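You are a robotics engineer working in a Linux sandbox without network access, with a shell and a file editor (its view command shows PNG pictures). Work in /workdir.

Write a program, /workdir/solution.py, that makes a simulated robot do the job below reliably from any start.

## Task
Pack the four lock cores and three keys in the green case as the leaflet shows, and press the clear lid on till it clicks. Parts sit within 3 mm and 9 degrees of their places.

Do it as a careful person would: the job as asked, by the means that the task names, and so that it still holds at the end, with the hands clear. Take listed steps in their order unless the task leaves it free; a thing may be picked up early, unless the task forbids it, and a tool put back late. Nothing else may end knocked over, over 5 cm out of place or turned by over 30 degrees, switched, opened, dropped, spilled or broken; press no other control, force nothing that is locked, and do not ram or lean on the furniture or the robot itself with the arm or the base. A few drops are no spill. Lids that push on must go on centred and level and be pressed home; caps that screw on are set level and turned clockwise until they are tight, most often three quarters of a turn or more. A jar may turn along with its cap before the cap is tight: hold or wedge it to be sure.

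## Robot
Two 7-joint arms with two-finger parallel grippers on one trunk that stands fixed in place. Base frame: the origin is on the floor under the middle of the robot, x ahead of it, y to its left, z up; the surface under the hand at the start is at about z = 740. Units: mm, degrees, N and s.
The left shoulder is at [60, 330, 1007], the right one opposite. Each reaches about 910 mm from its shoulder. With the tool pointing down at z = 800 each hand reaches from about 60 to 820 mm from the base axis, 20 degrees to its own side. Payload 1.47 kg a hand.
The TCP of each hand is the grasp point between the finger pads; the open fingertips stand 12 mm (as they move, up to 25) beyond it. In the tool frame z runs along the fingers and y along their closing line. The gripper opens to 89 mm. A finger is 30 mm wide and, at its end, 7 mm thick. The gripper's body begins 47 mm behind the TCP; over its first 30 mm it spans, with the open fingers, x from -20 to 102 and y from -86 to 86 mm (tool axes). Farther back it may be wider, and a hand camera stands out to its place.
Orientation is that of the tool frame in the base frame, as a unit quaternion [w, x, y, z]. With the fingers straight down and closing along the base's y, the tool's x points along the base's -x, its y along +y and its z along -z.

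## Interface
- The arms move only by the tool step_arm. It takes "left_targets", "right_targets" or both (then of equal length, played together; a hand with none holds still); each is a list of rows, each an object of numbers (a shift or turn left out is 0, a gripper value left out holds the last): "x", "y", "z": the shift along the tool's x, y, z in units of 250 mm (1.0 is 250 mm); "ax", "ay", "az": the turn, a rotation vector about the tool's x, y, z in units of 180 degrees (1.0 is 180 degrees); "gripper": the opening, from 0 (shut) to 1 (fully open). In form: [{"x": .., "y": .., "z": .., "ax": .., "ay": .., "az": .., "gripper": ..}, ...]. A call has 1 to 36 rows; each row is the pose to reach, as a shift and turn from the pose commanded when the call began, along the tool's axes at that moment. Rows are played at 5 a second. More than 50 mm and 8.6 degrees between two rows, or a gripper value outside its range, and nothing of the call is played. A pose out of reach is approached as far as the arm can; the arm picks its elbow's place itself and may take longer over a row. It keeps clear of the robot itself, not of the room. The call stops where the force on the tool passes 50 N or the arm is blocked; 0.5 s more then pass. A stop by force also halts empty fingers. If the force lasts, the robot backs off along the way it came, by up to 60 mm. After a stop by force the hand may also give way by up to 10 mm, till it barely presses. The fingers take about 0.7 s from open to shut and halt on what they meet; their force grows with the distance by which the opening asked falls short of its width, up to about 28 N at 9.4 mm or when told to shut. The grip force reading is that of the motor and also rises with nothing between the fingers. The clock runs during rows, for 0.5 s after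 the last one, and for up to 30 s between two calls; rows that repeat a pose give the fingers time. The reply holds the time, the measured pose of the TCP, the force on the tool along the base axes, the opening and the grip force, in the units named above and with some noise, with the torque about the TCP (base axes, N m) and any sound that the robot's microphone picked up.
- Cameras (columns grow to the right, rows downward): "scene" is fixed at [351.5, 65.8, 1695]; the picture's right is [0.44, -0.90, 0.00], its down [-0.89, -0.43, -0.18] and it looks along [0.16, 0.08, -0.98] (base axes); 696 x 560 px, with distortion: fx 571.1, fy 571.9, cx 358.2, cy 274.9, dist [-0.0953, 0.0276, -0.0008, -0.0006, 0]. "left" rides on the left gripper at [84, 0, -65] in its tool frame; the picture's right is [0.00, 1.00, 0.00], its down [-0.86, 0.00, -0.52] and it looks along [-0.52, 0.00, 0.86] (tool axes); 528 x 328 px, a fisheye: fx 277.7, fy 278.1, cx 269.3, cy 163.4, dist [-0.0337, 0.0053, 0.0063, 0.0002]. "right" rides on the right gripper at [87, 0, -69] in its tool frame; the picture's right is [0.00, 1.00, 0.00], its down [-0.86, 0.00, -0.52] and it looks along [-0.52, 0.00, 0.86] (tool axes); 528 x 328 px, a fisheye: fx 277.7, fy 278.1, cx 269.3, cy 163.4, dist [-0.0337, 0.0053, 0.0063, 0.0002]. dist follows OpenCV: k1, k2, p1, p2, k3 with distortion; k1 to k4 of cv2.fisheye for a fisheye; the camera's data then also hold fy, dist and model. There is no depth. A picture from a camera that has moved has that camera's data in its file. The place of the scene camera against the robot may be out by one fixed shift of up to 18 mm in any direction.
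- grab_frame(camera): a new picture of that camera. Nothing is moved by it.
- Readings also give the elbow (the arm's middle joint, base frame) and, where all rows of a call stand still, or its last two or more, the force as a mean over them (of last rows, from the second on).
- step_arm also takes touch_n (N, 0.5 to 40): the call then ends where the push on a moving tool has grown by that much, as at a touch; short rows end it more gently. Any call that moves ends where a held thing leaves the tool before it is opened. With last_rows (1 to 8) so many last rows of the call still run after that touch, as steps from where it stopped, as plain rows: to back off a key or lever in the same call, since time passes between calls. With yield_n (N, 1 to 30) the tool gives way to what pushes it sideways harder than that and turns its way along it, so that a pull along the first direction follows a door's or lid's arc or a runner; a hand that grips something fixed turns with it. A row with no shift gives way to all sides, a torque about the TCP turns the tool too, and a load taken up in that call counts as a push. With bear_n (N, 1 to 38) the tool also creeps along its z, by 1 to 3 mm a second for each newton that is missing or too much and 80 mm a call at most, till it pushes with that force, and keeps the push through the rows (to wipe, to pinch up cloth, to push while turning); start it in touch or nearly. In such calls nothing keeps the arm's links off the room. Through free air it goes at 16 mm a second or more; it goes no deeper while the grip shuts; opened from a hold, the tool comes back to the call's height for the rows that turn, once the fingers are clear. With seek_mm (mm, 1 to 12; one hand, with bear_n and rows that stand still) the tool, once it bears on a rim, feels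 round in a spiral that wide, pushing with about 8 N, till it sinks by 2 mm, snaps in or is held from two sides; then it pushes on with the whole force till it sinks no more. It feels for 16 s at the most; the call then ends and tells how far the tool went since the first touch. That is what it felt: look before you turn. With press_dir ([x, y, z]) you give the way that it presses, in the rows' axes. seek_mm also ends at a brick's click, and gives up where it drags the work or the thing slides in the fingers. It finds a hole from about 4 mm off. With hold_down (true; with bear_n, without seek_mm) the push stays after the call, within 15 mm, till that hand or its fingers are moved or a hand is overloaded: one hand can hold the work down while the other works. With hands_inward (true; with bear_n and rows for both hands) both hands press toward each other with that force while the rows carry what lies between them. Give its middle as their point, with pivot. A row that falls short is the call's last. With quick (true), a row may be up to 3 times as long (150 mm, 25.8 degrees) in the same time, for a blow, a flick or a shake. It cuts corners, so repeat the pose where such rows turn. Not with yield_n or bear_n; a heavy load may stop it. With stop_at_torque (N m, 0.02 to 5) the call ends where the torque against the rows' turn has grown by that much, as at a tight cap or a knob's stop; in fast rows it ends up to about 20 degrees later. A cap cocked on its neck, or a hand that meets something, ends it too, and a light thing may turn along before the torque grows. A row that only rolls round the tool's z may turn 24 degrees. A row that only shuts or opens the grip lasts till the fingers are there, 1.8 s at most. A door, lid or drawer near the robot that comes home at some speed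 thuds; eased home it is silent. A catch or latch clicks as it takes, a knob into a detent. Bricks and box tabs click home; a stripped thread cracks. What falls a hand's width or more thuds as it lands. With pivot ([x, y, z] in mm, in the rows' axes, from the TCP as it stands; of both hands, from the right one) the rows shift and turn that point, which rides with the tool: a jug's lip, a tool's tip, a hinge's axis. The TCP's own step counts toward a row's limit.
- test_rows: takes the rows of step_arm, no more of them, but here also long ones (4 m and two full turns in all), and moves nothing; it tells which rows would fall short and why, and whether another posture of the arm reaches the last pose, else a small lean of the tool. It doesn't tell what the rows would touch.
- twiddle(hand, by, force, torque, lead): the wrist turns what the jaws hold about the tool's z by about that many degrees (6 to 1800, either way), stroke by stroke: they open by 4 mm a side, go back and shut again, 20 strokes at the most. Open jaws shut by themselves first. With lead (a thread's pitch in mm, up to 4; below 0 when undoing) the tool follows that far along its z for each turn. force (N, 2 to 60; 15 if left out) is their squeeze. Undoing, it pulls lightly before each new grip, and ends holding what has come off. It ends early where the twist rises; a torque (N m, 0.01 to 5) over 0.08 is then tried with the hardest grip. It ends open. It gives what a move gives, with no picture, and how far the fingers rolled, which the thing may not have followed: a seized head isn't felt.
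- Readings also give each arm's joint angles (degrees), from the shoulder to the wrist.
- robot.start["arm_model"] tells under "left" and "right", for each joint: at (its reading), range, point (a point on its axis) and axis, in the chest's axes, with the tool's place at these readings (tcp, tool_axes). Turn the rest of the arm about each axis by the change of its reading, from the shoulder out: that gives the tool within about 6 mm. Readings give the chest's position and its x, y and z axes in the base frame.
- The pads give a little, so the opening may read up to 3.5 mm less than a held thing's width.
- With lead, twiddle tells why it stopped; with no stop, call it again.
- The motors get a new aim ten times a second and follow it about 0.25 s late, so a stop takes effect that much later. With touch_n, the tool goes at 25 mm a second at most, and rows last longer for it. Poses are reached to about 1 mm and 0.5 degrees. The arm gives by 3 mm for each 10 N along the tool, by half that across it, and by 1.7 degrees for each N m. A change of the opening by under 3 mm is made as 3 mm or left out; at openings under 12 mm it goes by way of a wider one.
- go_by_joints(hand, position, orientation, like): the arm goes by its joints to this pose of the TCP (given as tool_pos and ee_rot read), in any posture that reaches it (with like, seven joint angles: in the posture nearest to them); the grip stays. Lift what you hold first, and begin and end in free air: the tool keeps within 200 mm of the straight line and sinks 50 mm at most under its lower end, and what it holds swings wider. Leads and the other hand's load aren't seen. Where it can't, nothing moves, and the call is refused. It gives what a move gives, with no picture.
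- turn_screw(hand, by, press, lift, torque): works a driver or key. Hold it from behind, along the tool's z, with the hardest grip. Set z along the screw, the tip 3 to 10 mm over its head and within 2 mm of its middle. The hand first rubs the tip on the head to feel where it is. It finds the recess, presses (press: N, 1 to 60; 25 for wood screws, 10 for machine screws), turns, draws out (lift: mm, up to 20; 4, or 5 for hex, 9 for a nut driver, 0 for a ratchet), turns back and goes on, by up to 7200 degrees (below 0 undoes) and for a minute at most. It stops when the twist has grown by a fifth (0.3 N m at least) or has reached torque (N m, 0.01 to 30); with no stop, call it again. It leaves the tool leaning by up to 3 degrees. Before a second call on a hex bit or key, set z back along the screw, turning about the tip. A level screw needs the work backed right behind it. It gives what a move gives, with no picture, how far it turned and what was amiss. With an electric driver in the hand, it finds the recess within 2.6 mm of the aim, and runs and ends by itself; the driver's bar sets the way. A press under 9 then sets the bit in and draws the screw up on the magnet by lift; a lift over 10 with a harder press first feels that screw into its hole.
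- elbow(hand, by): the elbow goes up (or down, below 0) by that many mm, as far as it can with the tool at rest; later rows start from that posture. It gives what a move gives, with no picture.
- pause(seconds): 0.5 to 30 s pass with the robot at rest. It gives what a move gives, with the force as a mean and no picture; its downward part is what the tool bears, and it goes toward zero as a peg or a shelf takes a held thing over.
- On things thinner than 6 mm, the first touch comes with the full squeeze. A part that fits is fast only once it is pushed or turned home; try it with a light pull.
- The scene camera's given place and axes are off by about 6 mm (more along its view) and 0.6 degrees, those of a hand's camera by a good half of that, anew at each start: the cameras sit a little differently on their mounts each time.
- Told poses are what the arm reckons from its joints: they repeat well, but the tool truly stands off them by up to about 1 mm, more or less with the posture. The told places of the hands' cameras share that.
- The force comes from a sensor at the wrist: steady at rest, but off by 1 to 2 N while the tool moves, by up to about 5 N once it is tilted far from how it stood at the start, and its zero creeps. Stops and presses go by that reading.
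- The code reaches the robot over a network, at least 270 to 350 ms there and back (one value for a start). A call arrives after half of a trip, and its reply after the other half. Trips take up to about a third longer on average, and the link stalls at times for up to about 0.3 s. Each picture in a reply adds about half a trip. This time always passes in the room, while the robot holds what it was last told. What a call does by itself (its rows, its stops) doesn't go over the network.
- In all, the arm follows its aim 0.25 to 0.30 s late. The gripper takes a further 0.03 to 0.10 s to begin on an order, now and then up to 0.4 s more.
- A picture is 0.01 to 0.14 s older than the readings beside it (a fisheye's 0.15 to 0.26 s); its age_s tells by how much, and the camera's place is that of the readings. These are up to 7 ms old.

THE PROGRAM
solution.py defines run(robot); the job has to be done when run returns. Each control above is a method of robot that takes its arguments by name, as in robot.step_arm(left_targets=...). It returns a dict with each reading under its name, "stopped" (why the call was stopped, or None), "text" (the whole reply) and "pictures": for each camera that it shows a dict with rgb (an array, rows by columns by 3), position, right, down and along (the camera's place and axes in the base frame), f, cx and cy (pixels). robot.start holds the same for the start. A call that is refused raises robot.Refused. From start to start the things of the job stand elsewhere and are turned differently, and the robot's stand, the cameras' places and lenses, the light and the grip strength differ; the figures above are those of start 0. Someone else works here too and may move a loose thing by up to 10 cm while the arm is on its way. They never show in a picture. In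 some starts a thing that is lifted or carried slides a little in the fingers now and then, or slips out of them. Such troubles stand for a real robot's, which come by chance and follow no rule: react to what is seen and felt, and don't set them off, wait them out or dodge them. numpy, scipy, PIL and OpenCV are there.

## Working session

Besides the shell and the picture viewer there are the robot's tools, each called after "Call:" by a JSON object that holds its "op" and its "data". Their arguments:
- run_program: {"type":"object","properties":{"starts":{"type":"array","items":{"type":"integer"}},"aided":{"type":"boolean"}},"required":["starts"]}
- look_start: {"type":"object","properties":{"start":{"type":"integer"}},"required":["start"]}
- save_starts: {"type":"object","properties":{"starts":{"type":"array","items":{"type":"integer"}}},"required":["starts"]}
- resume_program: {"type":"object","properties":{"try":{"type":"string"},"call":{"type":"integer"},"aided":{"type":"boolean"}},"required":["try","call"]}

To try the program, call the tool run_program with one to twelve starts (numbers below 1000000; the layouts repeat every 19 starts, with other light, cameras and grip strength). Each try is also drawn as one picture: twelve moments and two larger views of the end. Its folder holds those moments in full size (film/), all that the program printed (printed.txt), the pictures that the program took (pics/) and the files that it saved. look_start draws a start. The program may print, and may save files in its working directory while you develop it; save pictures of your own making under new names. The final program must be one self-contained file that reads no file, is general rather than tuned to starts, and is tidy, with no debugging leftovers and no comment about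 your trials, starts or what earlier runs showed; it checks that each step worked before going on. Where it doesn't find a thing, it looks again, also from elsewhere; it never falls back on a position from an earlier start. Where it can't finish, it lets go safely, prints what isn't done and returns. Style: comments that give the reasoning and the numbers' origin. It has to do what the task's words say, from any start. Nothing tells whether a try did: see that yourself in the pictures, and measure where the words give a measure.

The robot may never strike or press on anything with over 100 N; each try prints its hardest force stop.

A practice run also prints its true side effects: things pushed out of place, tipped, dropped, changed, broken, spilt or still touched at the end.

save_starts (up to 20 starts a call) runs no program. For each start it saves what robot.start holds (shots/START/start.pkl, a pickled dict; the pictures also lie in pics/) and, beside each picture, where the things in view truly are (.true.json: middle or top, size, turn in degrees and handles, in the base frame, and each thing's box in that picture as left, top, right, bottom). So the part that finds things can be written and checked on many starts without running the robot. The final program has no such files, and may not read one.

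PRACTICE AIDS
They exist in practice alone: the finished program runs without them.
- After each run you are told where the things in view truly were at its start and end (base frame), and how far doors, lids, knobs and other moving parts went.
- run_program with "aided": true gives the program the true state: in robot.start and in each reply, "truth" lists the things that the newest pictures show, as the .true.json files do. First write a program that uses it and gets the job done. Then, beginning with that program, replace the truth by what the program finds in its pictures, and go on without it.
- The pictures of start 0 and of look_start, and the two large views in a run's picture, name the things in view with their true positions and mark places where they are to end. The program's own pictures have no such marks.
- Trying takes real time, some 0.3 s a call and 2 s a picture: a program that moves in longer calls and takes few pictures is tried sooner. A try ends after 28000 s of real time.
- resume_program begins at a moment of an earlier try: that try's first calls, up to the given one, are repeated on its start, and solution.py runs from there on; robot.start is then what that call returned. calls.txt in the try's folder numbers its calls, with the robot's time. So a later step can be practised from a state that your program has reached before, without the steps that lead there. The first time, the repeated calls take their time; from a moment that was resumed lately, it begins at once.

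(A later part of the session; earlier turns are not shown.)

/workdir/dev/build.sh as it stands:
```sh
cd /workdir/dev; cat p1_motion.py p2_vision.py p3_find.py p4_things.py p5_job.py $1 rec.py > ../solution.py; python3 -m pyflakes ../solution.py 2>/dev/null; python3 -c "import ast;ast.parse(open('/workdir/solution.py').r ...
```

```bash
cd /workdir/dev; cat p5_job.py; cat rec.py; cat t_p.py
```

```text
# ---------------------------------------------------------------- planning

CRUISE = 826  # nothing of the kit is higher than the lid on the case, at 808
Plan = namedtuple("Plan", "cost hand grip pick place goal final")


class Planner:
    """Chooses poses and ways that the arms reach and that keep clear of the room."""

    def __init__(self, room, hands):
        self.room, self.hands = room, hands

    def cost(self, hand, pose, opening, blocks):
        """How unhandy a pose is: leaning, near the arm's limits or near things. Infinite if it won't do."""
        if not hand.reaches(pose) or not hand.reaches(self.raised(pose, opening)):
            return np.inf
        gaps = self.room.gaps(pose(gripper_skin(round(opening))), blocks)
        if gaps.min() < 2:
            return np.inf
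        lean, stretch = np.degrees(np.arccos(np.clip(-pose.R[2, 2], -1, 1))), hand.stretch(pose)
        return (lean / 10 + np.maximum(7 - gaps, 0).sum() + max(stretch - 590, 0) / 20 + max(400 - stretch, 0) / 30
                + max(abs(hand.winding(pose) - 180) - 130, 0) / 20)

    def plans(self, thing, goals, final, favourite, held=None):
        """Ways to bring the thing to one of the goals, pairs of a pose and its cost; the best first.
        held is the hand and the grip, if it is in a hand already."""
        plans, everything, others = [], self.room.blocks(), self.room.blocks(without=thing)
        starts = thing.alike(thing.pose) if thing.upright else [thing.pose]
        for hand, grip in [held] if held else itertools.product(self.hands, thing.grips()):
            if grip.rough and final:
                continue
            picks = [(0, hand.aim)] if held else [(self.cost(hand, pose, grip.opening, everything), pose)
                                                  for pose in (start @ grip.tool for start in starts)]
            picks = [pick for pick in picks if pick[0] < np.inf]
            if not picks:
                continue
            choices = []
            for goal, extra in goals:
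                place = goal @ grip.held
                if place.R[2, 2] < -0.3:  # leaning further, the arm would sweep the table
                    extra += self.cost(hand, place, thing.letting_go(grip), others) + grip.cost + (hand is not favourite)
                    choices += [Plan(cost + extra + abs(hand.winding(pick) - hand.winding(place)) / 200,
                                     hand, grip, pick, place, goal, final) for cost, pick in picks if extra < np.inf]
            plans += sorted(choices, key=lambda plan: plan.cost)[:3]
        return sorted(plans, key=lambda plan: plan.cost)

    @staticmethod
    def raised(pose, opening, load=(), height=CRUISE):
        """The pose, lifted till the gripper and its load (points in the tool frame) are that high."""
        lowest = pose(np.vstack([gripper_skin(round(opening)), np.reshape(load, (-1, 3))]))[:, 2].min()
        return pose.shifted(max(height - lowest, 0) * Z)

    def viewpoint(self, hand, target, like, distance, opening, suits=lambda sight: True):
        """A pose with the target ahead of the fingers, as like the given attitude as can be.
        suits is asked about the direction from the target to the camera."""
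        outward = np.cross(unit((target - hand.shoulder) * [1, 1, 0]), Z)
        changes = itertools.product(range(0, 41, 5), range(-180, 180, 20), range(-60, 41, 10))
        for lean, spin, tilt in sorted(changes, key=lambda c: c[0] + abs(c[1]) / 4 + abs(c[2])):
            R = turn(outward, lean) @ turn(Z, spin) @ like @ turn(Y, -tilt)
            pose = Pose(target - R @ (10, 0, distance), R)
            if (R[2, 2] < -0.72 and suits(unit(pose(CAMERA) - target)) and hand.reaches(pose)
                    and hand.reaches(self.raised(pose, opening))
                    and self.room.gaps(pose(gripper_skin(round(opening))), self.room.blocks()).min() > 12):
                return pose
        return None

    def ways(self, hand, start, goal, opening, thing=None, load=()):
        """Lists of poses that lead up, over and down to the goal: straight, higher, or with the
        turn made in the open, in front of the case."""
        points, blocks = np.vstack([gripper_skin(round(opening)), np.reshape(load, (-1, 3))]), self.room.blocks(thing)
        a, b = (self.raised(pose, opening, load) for pose in (start, goal))
        least = min(10, *(self.room.gaps(pose(points), blocks).min() - 1 for pose in (a, b)))
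        middle = (a.p + b.p) / 2
        detours = [[], [Pose(middle + 50 * Z, a.R), Pose(middle + 50 * Z, b.R)]]
        for ahead, up in ((-60, 30), (-160, 70)):
            spot = [self.room.board.p[0] + ahead, np.clip(middle[1], -150, 150), max(a.p[2], b.p[2]) + up]
            detours.append([Pose(spot, a.R), Pose(spot, b.R)])
        for detour in detours:
            if all(hand.stretch(pose) < REACH + 6 and self.room.gaps(pose(points), blocks).min() > least
                   for pose in hand.path(a, detour + [b], 25)):
                yield [pose for pose in [a] + detour + [b] if min(pose.gap(start)[0], pose.gap(goal)[0]) > 1] + [goal]


# ---------------------------------------------------------------- the job

class Lost(Trouble):
    """A thing is not where it was thought to be."""


class Job:
    def __init__(self, robot):
        self.robot = robot
        self.hands = [Hand(robot, "left"), Hand(robot, "right")]
        self.busy = None  # the one arm that is not parked
        self.room = self.planner = None
        self.held = None  # the thing in the busy hand, and the grip
        self.done = []

    # ---- moving about

    @staticmethod
    def parking(hand):
        """Beside the board and well above it, clear of the other arm and of the scene camera's view."""
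        return Pose((580, 440 * hand.sign, 990), attitude(90 * hand.sign))

    def park(self):
        hand, self.busy = self.busy, None
        if hand is not None:
            self.travel(hand, self.parking(hand))
            self.busy = None
            if abs(hand.joints[2]) > 25:
                hand.reset_posture(self.parking(hand))

    def take_turn(self, hand):
        if self.busy not in (None, hand):
            self.park()
        self.busy = hand

    def load(self):
        if self.held is None:
            return None, ()
        thing, grip = self.held
        return thing, grip.held.inverse()(skin(*thing.box, 12))

    def travel(self, hand, goal):
        self.take_turn(hand)
        hand.raise_elbow()
        for way in self.planner.ways(hand, hand.aim, goal, hand.opening, *self.load()):
            if hand.can_follow(way):
                return hand.move(*way)
        raise Trouble(f"no clear way for the {hand.side} arm")

    def look(self, hand):
        """A picture from the hand, less what is hidden by its load and by the things in the case."""
        view = hand.look()
        if self.held is not None and not isinstance(self.held[0], Lid):
            view.hide(hand.pose(self.load()[1]))
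        return view

    def look_at(self, hand, target, like, distance, suits=lambda sight: sight[2] > 0.6):
        """A list with one picture of the target, or with none if the hand can't get there."""
        pose = self.planner.viewpoint(hand, target, like, distance, hand.opening, suits)
        if pose is None:
            return []
        self.travel(hand, pose)
        return [self.look(hand)]

    # ---- finding things

    def find_kit(self):
        for hand in self.hands:
            hand.reset_posture(self.parking(hand))
        board = find_board([View(self.robot.grab_frame(camera="scene")["pictures"]["scene"])])
        for hand, x in itertools.product(self.hands, (520, 400)):
            if board is None:
                hand.move(Pose((x, 120 * hand.sign, 1080), attitude(90 * hand.sign, -15)))
                board = find_board([hand.look()])
                hand.move(self.parking(hand))
        if board is None:
            raise Trouble("the kit's board was not found")
        self.room = Room(board @ Pose((*CASE_ON_BOARD, FOAM - BOARD)))
        self.planner = Planner(self.room, self.hands)

    def calibrate(self, hand):
        """The camera sits some millimetres off its told place: look at the case from all round."""
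        yaw = 90 * hand.sign
        for distance, reach in ((170, 60), (220, 110)):
            spots = [spot_case(view, self.room.case, reach)
                     for view in self.look_at(hand, self.room.case.p, attitude(yaw, -25), distance)]
            if not spots or spots[0] is None:
                continue
            self.room.place(spots[0])
            views = []
            for like in (attitude(yaw, -20), attitude(yaw, 10), attitude(180, -10), attitude(-yaw)):
                views += self.look_at(hand, self.room.case.p, like, distance / 2)
            result = calibrate(views, self.room.case)
            if result is not None:
                hand.mount, hand.case = result
                return self.room.place(hand.case)
        raise Trouble(f"the {hand.side} hand's camera did not find the case")

    def sweep(self, hand, shift):
        """Pictures from above of this hand's half of the table."""
        views, board = [], self.room.board
        self.take_turn(hand)
        if hand.opening < 80:
            self.rise(hand)
            hand.set_opening(FULL_OPENING)
        for y in (0, 110, 220, 330):
            target = board((-30 + shift[0], (y + shift[1]) * hand.sign, 0))
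            views += self.look_at(hand, target, attitude(90 * hand.sign, -20), 190)
        for view in views:
            view.camera = view.camera.shifted((self.room.case.p - hand.case.p) * [1, 1, 0])  # the arms differ a little
        return views

    def take_stock(self, views):
        """Replaces the record of the loose cores and the lid by what these pictures show."""
        room, middle, half = self.room, self.room.board((-70, 0, 0)), (230, 375)
        room.leaflet = find_leaflet(views, room.board) or room.leaflet
        room.things = [thing for thing in room.things if thing.packed or isinstance(thing, Key)]
        missing = len(HOLES) - sum(isinstance(thing, Core) for thing in room.things)
        room.things += filter(None, [find_lid(views, room, middle, half)])
        if missing:
            room.things += find_cores(views, room, middle, half)[:missing]
        log("stock", [(t.name, (t.middle - room.board.p).round().tolist(), t.upright) for t in room.things if not t.packed])

    def survey(self, attempt):
        """Looks over the table again, each time from other places."""
        shift = [(0, 0), (-90, -55), (50, 30), (-140, 0)][attempt % 4]
        hands = sorted(self.hands, key=lambda hand: hand is not self.busy)
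        self.take_stock([view for hand in hands for view in self.sweep(hand, shift)])

    # ---- handling

    def rise(self, hand, height=CRUISE):
        goal = self.planner.raised(hand.aim, hand.opening, self.load()[1], height)
        if goal.p[2] > hand.aim.p[2] + 0.5:
            hand.move(goal, step=25)

    def choose(self, thing, seat):
        """The best plan that the robot can follow: into the seat, else to a handier pose on the table."""
        into = [(pose.shifted(short * Z), short / 3) for short in thing.shorts for pose in thing.alike(seat)]
        stages = [(into, True)] + [([(pose, 0) for pose in poses], False)
                                   for poses in thing.in_between(self.room.free_spots(thing))]
        for goals, final in stages:
            plans = self.planner.plans(thing, goals, final, self.busy)
            for plan in plans[:12]:
                self.take_turn(plan.hand)
                over = [self.planner.raised(pose, plan.grip.opening) for pose in (plan.pick, plan.place)]
                if plan.hand.can_follow([over[0], plan.pick, over[0], over[1], plan.place]):
                    log("plan", thing.name, plan.hand.side, "final", final, "cost", round(plan.cost, 1), "pick", att(plan.pick), "place", att(plan.place), "goal", (plan.goal.p - self.room.case.p).round(1))
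                    return plan
                log("refused", plan.hand.side, att(plan.pick), att(plan.place))
        raise Trouble(f"no way to take the {thing.name}")

    def inspect(self, thing, plan):
        """Measures the thing from two sides, last from about where the hand will take it."""
        hand, target = plan.hand, thing.pose.p
        self.take_turn(hand)
        self.rise(hand)
        hand.set_opening(plan.grip.opening)
        last = self.planner.viewpoint(hand, target, plan.pick.R, thing.distance, hand.opening, lambda s: s[2] > 0.7)
        if last is None:
            raise Trouble(f"the {thing.name} can't be looked at")
        other = unit(last(CAMERA) - target)
        views = self.look_at(hand, target, last.R, thing.distance, lambda s: s[2] > 0.8 and s @ other < 0.88)
        self.travel(hand, last)
        before = thing.pose
        if not thing.measure(views + [self.look(hand)], self.room):
            raise Lost(f"the {thing.name} is not where it was")
        log("measured", (thing.pose.p - before.p).round(1), thing.pose.p.round(1), round(before.gap(thing.pose)[1], 1))

    def pick(self, thing, plan):
        hand, grip = plan.hand, plan.grip
        self.travel(hand, self.planner.raised(plan.pick, hand.opening, height=min(CRUISE, thing.block().top + 25)))
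        if abs(hand.opening - grip.opening) > 3:
            hand.set_opening(grip.opening)
        if not hand.feel(plan.pick, 5, 5) and hand.pose.gap(plan.pick)[0] > 2.5:
            raise Lost(f"the fingers met something on the way to the {thing.name}")
        hand.set_opening(0)
        log("gripped", hand.opening, hand.squeeze, hand.force, "off", (hand.pose.p - plan.pick.p).round(1))
        if isinstance(thing, Core) and not thing.upright and abs(hand.opening - Core.BODY) < 1.5:
            thing.pose, thing.flange_known = Core.lying(thing.middle, thing.middle[2] - 7.1, heading(-thing.pose.R[:, 2])), True
            raise Trouble("that was the core's thin end")
        if not -2 < hand.opening - grip.width < (8 if grip.rough and grip.width > 20 else 1.5):
            raise Lost(f"the grip on the {thing.name} reads {hand.opening} mm")
        self.held = thing, grip
        self.rise(hand)
        self.check_hold(hand)

    def check_hold(self, hand):
        thing, grip = self.held
        if hand.opening < 0.6 * grip.width:
            raise Lost(f"the {thing.name} slipped out of the fingers")

    def let_go(self, hand):
        thing, grip = self.held
        hand.set_opening(thing.letting_go(grip))
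        thing.pose, self.held = hand.pose @ grip.held.inverse(), None

    def set_down(self, plan):
        """Sets the held thing down by touch."""
        hand, thing = plan.hand, self.held[0]
        self.travel(hand, plan.place.shifted(25 * Z))
        self.check_hold(hand)
        hand.feel(plan.place.shifted(8 * Z), 4, 5) and hand.feel(plan.place.shifted(-10 * Z), 3, 1.2)
        log("set down", (hand.pose.p - plan.place.p).round(1), hand.force, hand.opening)
        self.let_go(hand)
        thing.pose, thing.flange_known = plan.goal, True
        self.rise(hand)

    def aim_at_case(self, hand):
        """The case's pose as this arm reckons it in this posture."""
        view = self.look(hand)
        for thing in self.room.things:
            if thing.packed:
                view.hide(thing.pose(corners((*thing.box[0][:2], thing.depth - thing.height), thing.box[1])))
        case, agreement = fit_case([view], hand.case)
        log("case", (case.p - hand.case.p).round(1), round(case.yaw - hand.case.yaw, 2), round(agreement, 2))
        return (case if agreement > 0.5 and case.gap(hand.case)[0] < 5 else hand.case), view

    def insert(self, plan):
        """Puts the held thing into its seat. Where it lands on the rim instead, it is lifted
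        and tried a little aside, mostly along the pads, where it may have slid."""
        hand, (thing, grip) = plan.hand, self.held
        self.travel(hand, self.planner.raised(plan.place, hand.opening, self.load()[1]))
        self.check_hold(hand)
        case, view = self.aim_at_case(hand)
        goal = case @ self.room.case.inverse() @ plan.goal
        place = goal @ grip.held
        way_in = case.p[2] - (goal.p[2] - thing.height)
        along, across = unit(np.cross(place.R[:, 1], Z)), unit(place.R[:, 1] * [1, 1, 0])
        hand.move(place.shifted((hand.aim.p[2] - place.p[2]) * Z))
        hand.feel(place.shifted((way_in + 6) * Z), 4, 5)
        rim = 2.0  # how deep the thing may seem to be while it is still on the rim
        for a, b in SEARCH:
            spot = place.shifted(a * along + b * across)
            hand.move(spot.shifted((hand.aim.p[2] - spot.p[2]) * Z))
            arrived = hand.feel(spot, 7, 1.5)
            self.check_hold(hand)
            depth = way_in - (hand.pose.p[2] - spot.p[2])
            log("poke", a, b, arrived, round(depth, 1), "of", round(way_in, 1), hand.force, hand.stopped)
            if arrived or depth > rim + 4:
                self.let_go(hand)
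                thing.pose = goal.shifted((case.p[2] + thing.height - thing.depth - goal.p[2]) * Z)
                return
            rim = depth if (a, b) == SEARCH[0] else max(rim, depth)
            hand.move(hand.aim.shifted((3 + max(depth, 0)) * Z))
        raise Trouble(f"the {thing.name} did not go into its seat")

    def touch_top(self, hand, top):
        """Comes down with shut fingers till they touch; returns how far above top (a pose) that was."""
        hand.feel(top.shifted(4 * Z), 3, 3) and hand.feel(top.shifted(-5 * Z), 2.5, 1)
        return hand.pose.p[2] - top.p[2]

    def press_home(self, hand, thing):
        """Feels with the shut fingertips how high the thing stands, and presses it down if need be.
        Returns how far it then stands above its seat."""
        self.rise(hand, thing.pose.p[2] + 20)
        hand.set_opening(0)
        tips = corners((-15, -7, fingertip(0)), (15, 7, fingertip(0))) @ hand.aim.R.T
        top = Pose(thing.pose.p - tips[tips[:, 2] < tips[:, 2].min() + 0.5].mean(0), hand.aim.R)
        hand.move(top.shifted(20 * Z))
        proud = self.touch_top(hand, top)
        log("felt", round(proud, 1), hand.force)
        clicks = isinstance(thing, Lid)
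        if -3 < proud < 13 and (clicks or proud > 1.5):
            for _ in range(25):  # the arm gives 0.3 mm per N, so each step adds about 5 N
                hand.play([hand.aim.shifted(-1.5 * Z)], tolerance=20)
                log("press", hand.force, round(hand.pose.p[2] - top.p[2], 1), hand.heard, hand.stopped)
                if hand.stopped or abs(hand.force[2]) > thing.push - 4 or (clicks and "snap" in hand.heard):
                    break
            hand.move(top.shifted((max(proud, 0) + 5) * Z))
            proud = self.touch_top(hand, top)
            log("felt again", round(proud, 1))
        self.rise(hand)
        return proud

    def recover(self):
        """Gets the busy hand empty and up."""
        hand = self.busy
        if hand is None:
            return
        if self.held is not None and hand.opening > 0.6 * self.held[1].width:
            thing, grip = self.held
            self.rise(hand)
            for poses in thing.in_between(self.room.free_spots(thing)):
                for plan in self.planner.plans(thing, [(pose, 0) for pose in poses], False, hand, (hand, grip))[:1]:
                    return self.set_down(plan)
        self.held = None
        if hand.squeeze > 5 and hand.opening > 1:
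            hand.set_opening(hand.opening + 8)
        self.rise(hand)

    def pack(self, name, seat):
        """Brings one thing of this name into its seat (a pose in the case's frame)."""
        surveys = 0
        for _ in range(12):
            loose = [thing for thing in self.room.things if thing.name == name and not thing.packed]
            try:
                if not loose:
                    raise Lost(f"no {name} is in sight")
                thing = min(loose, key=lambda t: (not t.upright, t.snags, -t.pose.p[1]))
                thing.snags += 1
                self.inspect(thing, self.choose(thing, self.room.case @ seat))
                plan = self.choose(thing, self.room.case @ seat)
                self.pick(thing, plan)
                if not plan.final:
                    self.set_down(plan)
                    thing.snags = -1
                    continue
                plan.hand.heard = ""
                self.insert(plan)
                proud = self.press_home(plan.hand, thing)
                if abs(proud) < 2.5 and (name != "lid" or "snap" in plan.hand.heard):
                    thing.packed = True
                    return
                raise Lost(f"the {name} is not in its seat ({proud:+.0f} mm)")
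            except Trouble as trouble:
                print(f"{trouble}; trying again")
                self.recover()
                if isinstance(trouble, Lost):
                    surveys += 1
                    self.survey(surveys)
        raise Trouble(f"gave up on a {name}")

    def run(self):
        self.find_kit()
        views = []
        for hand in self.hands[::-1]:
            self.calibrate(hand)
            if not self.room.things:
                self.room.things = [Key(self.room.case @ Pose(top, turn(Y, -3)), brass) for top, brass in KEY_STANDS]
            views += self.sweep(hand, (0, 0))
        self.take_stock(views)
        for name, seat in STEPS:
            self.pack(name, seat)
            self.done.append(name)
        self.park()


STEPS = ([(Core.name, Pose(hole + (Core.height - Core.depth) * Z)) for hole in HOLES]
         + [(name, Pose(slot + (Key.height - Key.depth) * Z)) for name, slot in zip(["black key"] * 2 + ["brass key"], SLOTS)]
         + [(Lid.name, Pose((Lid.height - Lid.depth) * Z))])
KEY_STANDS = [((-27.4, -110, 21), False), ((-27.4, -165, 21), False), ((32.6, -137.3, 21), True)]
SEARCH = ([(0, 0), (2, 0), (-2, 0), (0, 1.5), (0, -1.5), (4, 0), (-4, 0), (2, 1.5), (-2, -1.5), (2, -1.5), (-2, 1.5)]
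          + [(a * sign, 0) for a in (6, 8, 10) for sign in (1, -1)])


def run(robot):
    job = Job(robot)
    try:
        job.run()
        print("The cores and keys are packed and the lid has clicked.")
    except (Trouble, robot.Refused) as trouble:
        print(f"Stopped: {trouble}. Not done: {', '.join(name for name, _ in STEPS[len(job.done):]) or 'parking'}.")
        try:
            job.recover()
            job.park()
        except (Trouble, robot.Refused) as trouble:
            print(f"The hand could not be cleared: {trouble}.")


# ---- development wrapper: records every call
import pickle as _pk, time as _tm, traceback as _tb
_cur=[None]
def att(p):
    y,l=split(p.R); return (int(round(y)),int(round(np.degrees(np.linalg.norm(l)))),int(round(np.degrees(np.arcsin(-p.R[2,0])))))
def log(*a):
    r=_cur[0]; f=open('log.txt','a'); print('[%d|%d]'%(len(r.log)-1,r.clock),*[str(x).replace('np.float64','') for x in a],file=f); f.close()
_print=print
def print(*a,**k):
    _print(*a,**k)
    if 'file' not in k: log('>>',*a)
class _Rec:
    def __init__(s,r): s._r=r; s.start=r.start; s.Refused=r.Refused; s.log=[('start',{},s._strip(r.start))]; s.tag=None; s.clock=0
    def _strip(s,d):
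        d=dict(d); d['pictures']={c:{k:v for k,v in p.items() if k!='rgb'} for c,p in d.get('pictures',{}).items()}; return d
    def __getattr__(s,n):
        f=getattr(s._r,n)
        def g(**k):
            try: d=f(**k)
            except s.Refused as e:
                s.log.append((n,k,{'refused':str(e),'pictures':{}})); log('REFUSED',n,e); raise
            e=s._strip(d); e['tag']=_tb.extract_stack(limit=6)[::-1][1:]; e['tag']=[x.name for x in e['tag']]; s.log.append((n,k,e)); s.clock=d.get('clock',s.clock)
            if d.get('stopped') and 'touch' not in str(d['stopped']) or d.get('heard'): log('**',n,d.get('stopped'),d.get('heard'))
            return d
        return g
_run=run
def run(robot):
    r=_Rec(robot); _cur[0]=r; t=_tm.time(); c=_tm.process_time()
    try: _run(r)
    except Exception: log(_tb.format_exc()); raise
    finally: log('real',int(_tm.time()-t),'cpu',int(_tm.process_time()-c)); _pk.dump(r.log,open('log.pkl','wb'))
from ds import *
def att(p):
    y,l=split(p.R); return (int(round(y)),int(round(np.degrees(np.linalg.norm(l)))),int(round(np.degrees(np.arcsin(-p.R[2,0])))))
TH={'19':90,'21':-178,'23':-158,'25':102,'26':0,'27':78,'32':96}
class R: pass
for run in RUNS[int(sys.argv[1])::2]:
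    L=lg.load(run); r=R(); r.start=L[0][2]; H=[Hand(r,'left'),Hand(r,'right')]
    S,T=shots(run); case=level(get(T,'core case')[0]['centre'][:2]+[776.]); room=Room(case); lf=get(T,'leaflet')[0]
    room.leaflet=level(lf['centre'][:2]+[740],lf['yaw']+90)@Pose((-96,0,0)); l=get(T,'lid')[0]
    room.things=[Key(case@Pose(top,turn(Y,-3)),b) for top,b in KEY_STANDS]+[Lid(level(l['centre'][:2]+[796],l['yaw']+90))]
    room.things+=[Core(Pose(t['centre'][:2]+[776 if t['centre'][2]>758 else 767]) if t['tilt']<20 else Core.lying(t['centre'],740,TH[run[-2:]])) for t in get(T,'matched')]
    P=Planner(room,H); busy=H[0]; out=[]; t0=time.time()
    for name,seat in STEPS:
        for k in range(4):
            thing=min([t for t in room.things if t.name==name and not t.packed],key=lambda t:(not t.upright,-t.pose.p[1])); seat_=case@seat
            into=[(p.shifted(s*Z),s/3) for s in thing.shorts for p in thing.alike(seat_)]; plan=None
            for goals,final in [(into,True)]+[([(p,0) for p in ps],False) for ps in thing.in_between(room.free_spots(thing))]:
                pl=P.plans(thing,goals,final,busy)
                if pl: plan=pl[0]; break
            if plan is None: out.append(name+' NONE'); thing.packed=True; break
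            busy=plan.hand; sh=plan.goal.p[2]-seat_.p[2]
            if plan.cost>6 or not final: out.append('%s%s %s %.0f %s %s %s'%(name[-4:],'' if final else '>',plan.hand.side[0],plan.cost,att(plan.pick),att(plan.place),'s%d'%sh if final and sh else ''))
            thing.pose=seat_ if final else plan.goal
            if final: thing.packed=True; break
    print(int(run[-2:])%19,'%.0fs'%(time.time()-t0),' | '.join(out).replace(', ',','))
```

```bash
cd /workdir/dev; sh build.sh; wc ../solution.py; ls /workdir/runs | tail -3
```

```text
 1394  8649 70571 ../solution.py
009_start36
009_start37
010_start0
```

Call:
{"op": "run_program", "data": {"starts": [39]}}

```text
start 39: the program ran to its end; ended at 1151 s after 883 calls; force stops 0; side effects: none; picture: runs/011_start39/film.png
truly, at the start (base frame, mm): matched core middle [500.0, 263.0, 753.0], turned -137.0 degrees; matched core middle [605.0, 274.0, 753.0], turned 62.0 degrees; matched core middle [504.0, 223.0, 753.0], turned -69.0 degrees; matched core middle [586.0, 187.0, 762.0], turned -63.0 degrees; black-headed key middle [564.0, -140.0, 773.0], turned -90.0 degrees; black-headed key middle [564.0, -195.0, 773.0], turned -90.0 degrees; fitting key middle [624.0, -167.0, 773.0], turned -90.0 degrees; case lid middle [686.0, -23.0, 772.0], turned -80.0 degrees; core case middle [590.0, -30.0, 762.0], turned -90.0 degrees; core set kit board middle [640.0, -30.0, 751.0], turned -90.0 degrees
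truly, at the end (base frame, mm): matched core middle [578.0, 11.0, 774.0], turned -167.0 degrees; matched core middle [577.0, -72.0, 774.0], turned 72.0 degrees; matched core middle [577.0, -16.0, 774.0], turned -82.0 degrees; matched core middle [578.0, -44.0, 774.0], turned -79.0 degrees; black-headed key middle [604.0, 8.0, 779.0], turned -90.0 degrees; black-headed key middle [604.0, -30.0, 779.0], turned -90.0 degrees; fitting key middle [604.0, -68.0, 779.0], turned -90.0 degrees; case lid middle [580.0, -30.0, 791.0], turned -90.0 degrees; green crew t-shirt middle [644.0, 509.0, 797.0], its own corners (two of the hem, then the upper outer ends) [[552.0, 545.0, 746.0], [591.0, 515.0, 745.0], [536.0, 420.0, 754.0], [555.0, 480.0, 745.0]], the middle of its top edge [682.0, 504.0, 841.0], 11% lying open; shirt basket middle [640.0, 510.0, 762.0], turned 90.0 degrees; folded green t-shirt middle [674.0, -544.0, 769.0], turned -89.0 degrees; folded green t-shirt middle [691.0, -539.0, 749.0], turned -91.0 degrees
the grip on the lock core reads 0.0 mm; trying again
the left arm was stopped on its way (stopped in row 4 (left hand): the held thing left the tool; the commanded pose is now the measured one); trying again
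the lock core is not where it was; trying again
the right arm was stopped on its way (stopped in row 1 (right hand): the held thing left the tool; the commanded pose is now the measured one); trying again
the lid is not where it was; trying again
no lid is in sight; trying again
no lid is in sight; trying again
no lid is in sight; trying again
no lid is in sight; trying again
no lid is in sight; trying again
no lid is in sight; trying again
no lid is in sight; trying again
no lid is in sight; trying again
no lid is in sight; trying again
no lid is in sight; trying again
Stopped: gave up on a lid. Not done: lid.
```

```bash
cd /workdir/runs/011_start39; cat log.txt | cut -c1-220; ls film | head -20
```

```text
[77|102] stock [('black key', [-76.0, -110.0, 24.0], np.True_), ('black key', [-76.0, -165.0, 24.0], np.True_), ('brass key', [-16.0, -137.0, 24.0], np.True_), ('lid', [43.0, 7.0, 24.0], np.True_), ('lock core', [-53.0, 
[78|102] plan lock core left final True cost 0.7 pick (135, 0, 0) place (105, 0, 0) goal [-11.8  42.   12. ]
[87|124] measured [-1.1 -1.6  0.7] [604.2 272.4 767.7] 0.0
[88|124] plan lock core left final True cost 0.7 pick (75, 0, 0) place (45, 0, 0) goal [-11.8  42.   12. ]
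[92|133] gripped 0.0 22.3 [-0.1  0.2 -0.2] off [-0.   0.1  0.6]
[92|133] >> the grip on the lock core reads 0.0 mm; trying again
[128|171] stock [('black key', [-76.0, -110.0, 24.0], np.True_), ('black key', [-76.0, -165.0, 24.0], np.True_), ('brass key', [-16.0, -137.0, 24.0], np.True_), ('lid', [44.0, 8.0, 24.0], np.True_), ('lock core', [-89.0,
[131|184] plan lock core left final True cost 2.6 pick (90, 0, 0) place (75, 0, 0) goal [-11.8  42.   12. ]
[140|198] measured [-1.8  1.6  0.5] [500.  262.2 767.5] 0.0
[141|198] refused left (-75, 0, 0) (-105, 0, 0)
[142|198] plan lock core left final True cost 1.7 pick (75, 0, 0) place (45, 0, 0) goal [-11.8  42.   12. ]
[146|205] gripped 16.9 28.2 [-0.2  0.4 -0.3] off [ 0.2  0.3 -0.2]
[151|211] case [-0.6 -0.2  0.2] 0.06 0.94
[155|220] poke 0 0 True 14.6 of 15.0 [0.1 0.5 0.4] None
[161|229] ** step_arm stopped in row 6 (left hand): the force on the tool changed by as much as was asked; the commanded pose now lies on the row's line, as far along as the tool got None
[161|229] felt -0.4 [0.2 0.4 0.3]
[163|230] refused left (-75, 0, 0) (-90, 0, 0)
[164|230] plan lock core left final True cost 1.3 pick (105, 0, 0) place (90, 0, 0) goal [-11.9  14.   12. ]
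[173|242] measured [-0.9 -0.5 -0.3] [503.9 222.6 766.7] 0.0
[174|242] plan lock core left final True cost 1.3 pick (-75, 0, 0) place (-90, 0, 0) goal [-11.9  14.   12. ]
[178|253] gripped 16.9 27.8 [ 0.1  0.5 -0.2] off [-0.3  0.2 -0.4]
[183|259] case [-0.  -0.3  0.4] -0.01 0.97
[187|268] poke 0 0 True 15.6 of 15.0 [ 0.2  0.6 -0.4] None
[193|277] ** step_arm stopped in row 8 (left hand): the force on the tool changed by as much as was asked; the commanded pose now lies on the row's line, as far along as the tool got None
[193|277] felt -0.6 [0.2 0.6 0.3]
[195|278] plan lock core left final True cost 0.7 pick (-75, 0, 0) place (-90, 0, 0) goal [-12.1 -14.   12. ]
[204|290] measured [ 1.1  0.6 -0.4] [585.4 186.2 775.6] 0.0
[205|290] plan lock core left final True cost 0.7 pick (-75, 0, 0) place (-90, 0, 0) goal [-12.1 -14.   12. ]
[209|297] gripped 16.4 28.1 [ 0.   0.5 -0.2] off [ 0.  -0.2  0.1]
[214|303] case [ 0.  -0.2 -0.2] -0.15 0.98
[218|311] poke 0 0 True 14.6 of 15.0 [0.1 0.6 0.6] None
[224|320] ** step_arm stopped in row 6 (left hand): the force on the tool changed by as much as was asked; the commanded pose now lies on the row's line, as far along as the tool got None
[224|320] felt -0.1 [0.1 0.5 0.2]
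[226|322] plan lock core left final False cost 13.7 pick (-165, 18, 18) place (165, 66, -66) goal [-145.5 -119.5   -9. ]
[235|334] measured [-4.5  1.6  0. ] [558.3 256.6 748.5] 12.0
[236|334] plan lock core left final False cost 13.8 pick (-153, 12, 12) place (165, 72, -72) goal [-145.5 -119.5   -9. ]
[240|341] gripped 16.9 27.7 [-0.1  0.6 -0.2] off [ 0.  -0.2 -0.7]
[241|343] ** step_arm stopped in row 4 (left hand): the held thing left the tool; the commanded pose is now the measured one None
[241|343] >> the left arm was stopped on its way (stopped in row 4 (left hand): the held thing left the tool; the commanded pose is now the measured one); trying again
[242|343] plan lock core left final False cost 13.8 pick (-153, 12, 12) place (165, 72, -72) goal [-145.5 -119.5   -9. ]
[251|354] >> the lock core is not where it was; trying again
[288|395] stock [('black key', [-76.0, -110.0, 24.0], np.True_), ('black key', [-76.0, -165.0, 24.0], np.True_), ('brass key', [-16.0, -137.0, 24.0], np.True_), ('lid', [44.0, 8.0, 24.0], np.True_), ('lock core', [-28.0,
[291|406] plan lock core left final False cost 10.6 pick (-150, 0, 0) place (-180, 0, 0) goal [-131.4   40.5  -27.5]
[300|420] measured [-2.5 -1.2  0. ] [620.4 282.6 748.5] 4.0
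[301|420] refused left (34, 0, 0) (15, 0, 0)
[302|420] plan lock core left final False cost 9.1 pick (34, 0, 0) place (30, 0, 0) goal [-133.2   47.3  -27.5]
[306|431] gripped 16.9 27.9 [ 0.3  0.4 -0.1] off [-0.3  0.1  0.1]
[311|440] ** step_arm stopped in row 9 (left hand): the force on the tool changed by as much as was asked; the commanded pose now lies on the row's line, as far along as the tool got None
[311|440] set down [ 0.  -0.4 -0.2] [0.3 0.9 0.2] 16.9
[314|443] refused left (-150, 18, 18) (-165, 66, -66)
[315|443] refused left (-150, 18, 18) (-150, 66, -66)
[316|443] refused left (-150, 18, 18) (-165, 66, -66)
[317|443] refused left (-150, 12, 12) (-165, 72, -72)
[318|443] refused left (-150, 12, 12) (-150, 72, -72)
[319|443] refused left (-150, 12, 12) (-165, 72, -72)
[323|451] plan lock core right final False cost 14.7 pick (-150, 18, 18) place (-135, 66, -66) goal [-144.2  200.5   -9. ]
[332|464] measured [-0.6 -1.3  0. ] [455.5  15.4 748.5] 4.0
[333|464] plan lock core right final False cost 13.7 pick (-154, 18, 18) place (-135, 66, -66) goal [-144.2  200.5   -9. ]
[337|471] gripped 16.9 28.4 [-0.2 -1.5 -0.4] off [-0.7  0.4 -0.3]
[342|482] ** step_arm stopped in row 13 (right hand): the force on the tool changed by as much as was asked; the commanded pose now lies on the row's line, as far along as the tool got None
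[342|482] set down [-0.1  0.5 -3.7] [0.3 2.8 2.3] 16.9
[345|485] plan lock core right final True cost 0.7 pick (120, 0, 0) place (90, 0, 0) goal [-12.2 -42.   12. ]
[354|497] measured [-0.6 -0.5 -0.2] [444.5 169.5 766.8] 45.0
[355|497] plan lock core right final True cost 0.7 pick (120, 0, 0) place (90, 0, 0) goal [-12.2 -42.   12. ]
[359|505] gripped 16.9 28.0 [-0.2  0.1  0. ] off [ 0.4 -0.5  0.2]
[364|510] case [ 0.  -0.   0.1] -0.09 0.97
[368|519] poke 0 0 True 14.9 of 15.0 [-0.3  0.1  0.1] None
[374|528] ** step_arm stopped in row 7 (right hand): the force on the tool changed by as much as was asked; the commanded pose now lies on the row's line, as far along as the tool got None
[374|528] felt -1.0 [-0.7  0.3  0.8]
[376|529] refused right (-90, 3, 0) (-90, 0, 0)
[377|529] plan black key right final True cost 4.1 pick (90, 3, 0) place (90, 0, 0) goal [15.1 37.9 27. ]
[386|541] measured [-0.6 -0.  -0.1] [ 561.6 -140.4  796.9] 0.0
[387|541] plan black key right final True cost 4.1 pick (90, 3, 0) place (90, 0, 0) goal [15.1 37.9 27. ]
[392|551] gripped 4.7 26.7 [-0.4  0.3  0.2] off [ 0.4 -0.   0.2]
[397|556] case [ 0.1 -0.  -0. ] -0.28 0.93
[401|565] poke 0 0 True 19.4 of 21.0 [-0.8 -0.3  2.7] None
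[407|574] ** step_arm stopped in row 7 (right hand): the force on the tool changed by as much as was asked; the commanded pose now lies on the row's line, as far along as the tool got None
[407|574] felt -0.8 [-0.2  0.1  0.2]
[409|576] plan black key right final True cost 7.0 pick (90, 3, 0) place (90, 0, 0) goal [15.  -0.1 27. ]
[418|589] measured [-1.1  0.3 -0.5] [ 561.4 -195.1  796.5] 0.0
[419|589] plan black key right final True cost 7.0 pick (90, 3, 0) place (90, 0, 0) goal [15.  -0.1 27. ]
[423|596] gripped 5.2 26.4 [0.2 0.3 0.3] off [ 0.2 -0.1 -0.4]
[428|602] case [ 0.  -0.2  0.3] -0.35 0.91
[432|611] poke 0 0 True 20.7 of 21.0 [-0.1  0.4 -0.2] None
[438|621] ** step_arm stopped in row 8 (right hand): the force on the tool changed by as much as was asked; the commanded pose now lies on the row's line, as far along as the tool got None
[438|621] felt -1.3 [-0.4  0.5  0.5]
[440|622] plan brass key right final True cost 3.7 pick (90, 3, 0) place (90, 0, 0) goal [ 14.9 -38.1  27. ]
[449|633] measured [-1.   0.3  0.1] [ 621.3 -167.1  797.1] 0.0
[450|633] plan brass key right final True cost 3.7 pick (90, 3, 0) place (90, 0, 0) goal [ 14.9 -38.1  27. ]
[454|641] gripped 2.3 24.3 [0.7 0.6 0.1] off [ 0.1 -0.3 -0.2]
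[459|646] case [-0.4  0.   0. ] -0.19 0.91
[463|655] poke 0 0 True 21.0 of 21.0 [-0.7  0.8 -0.2] None
[469|664] ** step_arm stopped in row 8 (right hand): the force on the tool changed by as much as was asked; the commanded pose now lies on the row's line, as far along as the tool got None
[469|664] felt -1.0 [-0.5  0.4  0.5]
[471|666] plan lid right final True cost 1.6 pick (100, 0, 0) place (90, 0, 0) goal [ 0.  0. 32.]
[480|678] measured [ 1.4  0.1 -0.4] [685.  -22.9 795.6] 0.3
[481|678] plan lid right final True cost 1.6 pick (100, 0, 0) place (90, 0, 0) goal [ 0.  0. 32.]
[485|686] gripped 59.3 27.4 [-0.3  0.3  0. ] off [ 0.   0.4 -0.4]
[490|691] case [ 0.4 -0.5  0.4] -0.34 0.53
[491|692] ** step_arm stopped in row 1 (right hand): the held thing left the tool; the commanded pose is now the measured one None
[491|692] >> the right arm was stopped on its way (stopped in row 1 (right hand): the held thing left the tool; the commanded pose is now the measured one); trying again
[492|692] plan lid right final True cost 1.6 pick (100, 0, 0) place (90, 0, 0) goal [ 0.  0. 32.]
[501|705] >> the lid is not where it was; trying again
[537|745] stock []
[537|745] >> no lid is in sight; trying again
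[571|785] stock []
[571|785] >> no lid is in sight; trying again
[606|828] stock []
[606|828] >> no lid is in sight; trying again
[640|866] stock []
[640|866] >> no lid is in sight; trying again
[677|908] stock []
[677|908] >> no lid is in sight; trying again
[711|947] stock []
[711|947] >> no lid is in sight; trying again
[745|986] stock []
[745|986] >> no lid is in sight; trying again
[779|1025] stock []
[779|1025] >> no lid is in sight; trying again
[813|1065] stock []
[813|1065] >> no lid is in sight; trying again
[847|1104] stock []
[847|1104] >> no lid is in sight; trying again
[881|1144] stock []
[881|1144] >> Stopped: gave up on a lid. Not done: lid.
[883|1150] real 1032 cpu 100
00_0s.png
01_39s.png
02_89s.png
03_133s.png
04_193s.png
05_268s.png
06_414s.png
07_570s.png
08_704s.png
09_823s.png
10_1017s.png
11_1151s.png
```

View /workdir/runs/011_start39/film.png

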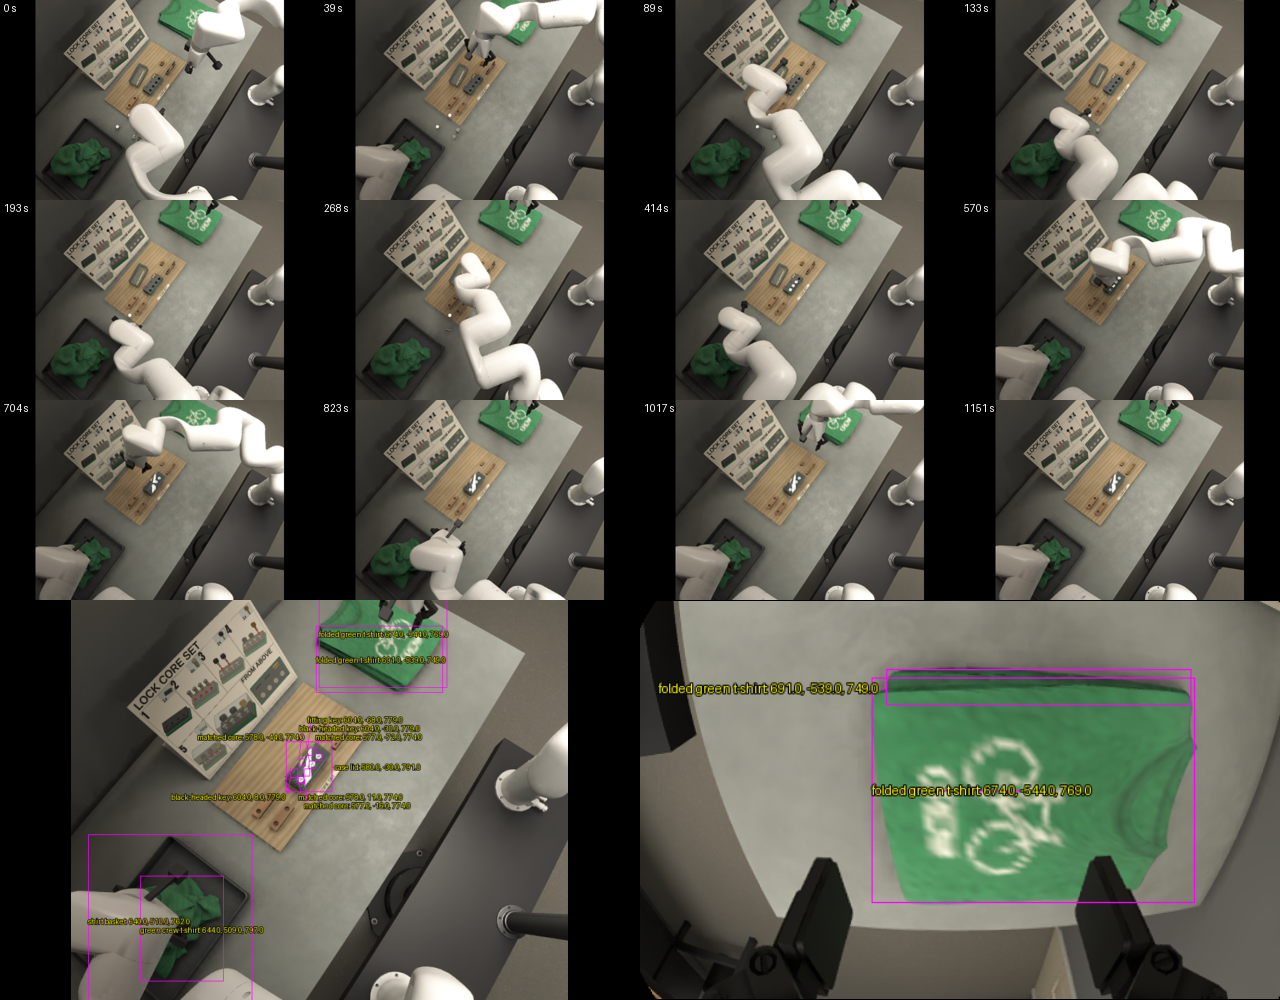

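```bash
cd /workdir/dev; cat lg.py ds.py; cd ../runs/011_start39; ls pics | head -5; ls pics | wc -l; sed -n '86,94p;239,244p;484,494p' calls.txt | cut -c1-200
```

```text
import pickle,glob,cv2,numpy as np,os
def load(run):
    d=glob.glob('/workdir/runs/%s*'%run)[0] if not os.path.isdir(run) else run
    log=pickle.load(open(d+'/log.pkl','rb'))
    fs=sorted(glob.glob(d+'/pics/*.png'),key=lambda f:int(os.path.basename(f).split('_')[0]))
    first={os.path.basename(f)[4:-4]:f for f in fs[:3]}; rest=fs[3:]; k=0
    for i,(n,a,r) in enumerate(log):
        for c,p in r['pictures'].items():
            if i==0: p['file']=first.get(c)
            else:
                p['file']=rest[k]; assert rest[k].endswith(c+'.png'); k+=1
    return log
def rgb(p):
    p=dict(p); p['rgb']=np.ascontiguousarray(cv2.imread(p['file'])[:,:,::-1]); return p
import lg,glob,pickle,numpy as np,cv2,sys,time
src=''.join(open('/workdir/dev/'+f).read() for f in sorted(__import__('os').listdir('/workdir/dev')) if f[0]=='p' and f[1].isdigit() and f.endswith('.py'))
exec(compile(src,'sol','exec'))
RUNS=sorted(glob.glob('/workdir/runs/00[789]_start*'),key=lambda s:int(s.split('start')[1]))+['/workdir/runs/006_start28']
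def toolpose(r,side):
    w,x,y,z=r[side+'_ee_rot']; return Pose(r[side+'_tool_pos'],Rotation.from_quat([x,y,z,w]).as_matrix())
def shots(run):
    L=lg.load(run); out=[]; last=L[0][2]; truth=[]
    for n,a,r in L:
        truth+=r.get('truth',[])
        if n!='grab_frame': last=r; continue
        c=a['camera']; s=dict(tag=r['tag'],cam=c,pic=r['pictures'][c],truth=r.get('truth'))
        if c!='scene': s.update(tool=toolpose(last,c),opening=last[c+'_gripper_width'])
        out.append(s)
    T=[]
    for t in truth:
        if not any(u['name']==t['name'] and np.linalg.norm(np.array(u['centre'])-t['centre'])<6 for u in T): T.append(t)
    return out,T
def view(s,fix=None):
    return View(lg.rgb(s['pic']),fix or Mount(Pose(),np.ones(3)),s.get('tool'),s.get('opening'))
def get(T,n): return [t for t in T if n in t['name']]
def save(f,im): cv2.imwrite('/workdir/v/'+f,np.clip(im,0,255).astype(np.uint8)[:,:,::-1])
def tile(ims,cols):
    h=max(i.shape[0] for i in ims); w=max(i.shape[1] for i in ims)
    W=np.zeros((h*((len(ims)+cols-1)//cols),w*cols,3),np.float32)
    for j,i in enumerate(ims): W[j//cols*h:j//cols*h+i.shape[0],j%cols*w:j%cols*w+i.shape[1]]=i
    return W
def fixes(run):
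    f=pickle.load(open('/workdir/dev/fix.pkl','rb'))[run]; return {k:Pose(*v) if len(v)==2 else Mount(Pose(*v[:2]),v[2]) for k,v in f.items()}
000_left.json
000_left.png
000_right.json
000_right.png
000_scene.json
324
86 124.5 s pause
87 124.8 s grab_frame
88 126.2 s test_rows
89 126.5 s test_rows
90 129.5 s step_arm
91 131.7 s step_arm
92 133.2 s step_arm
93 134.6 s step_arm
94 136.3 s step_arm
239 340.2 s step_arm
240 341.4 s step_arm
241 343.1 s step_arm
242 343.7 s test_rows
243 344.9 s step_arm
244 345.3 s test_rows
484 684.9 s step_arm
485 686.6 s step_arm
486 688.2 s step_arm
487 688.5 s test_rows
488 690.0 s step_arm
489 691.3 s pause
490 691.7 s grab_frame
491 692.5 s step_arm
492 693.1 s test_rows
493 694.7 s step_arm
494 695.1 s test_rows
```

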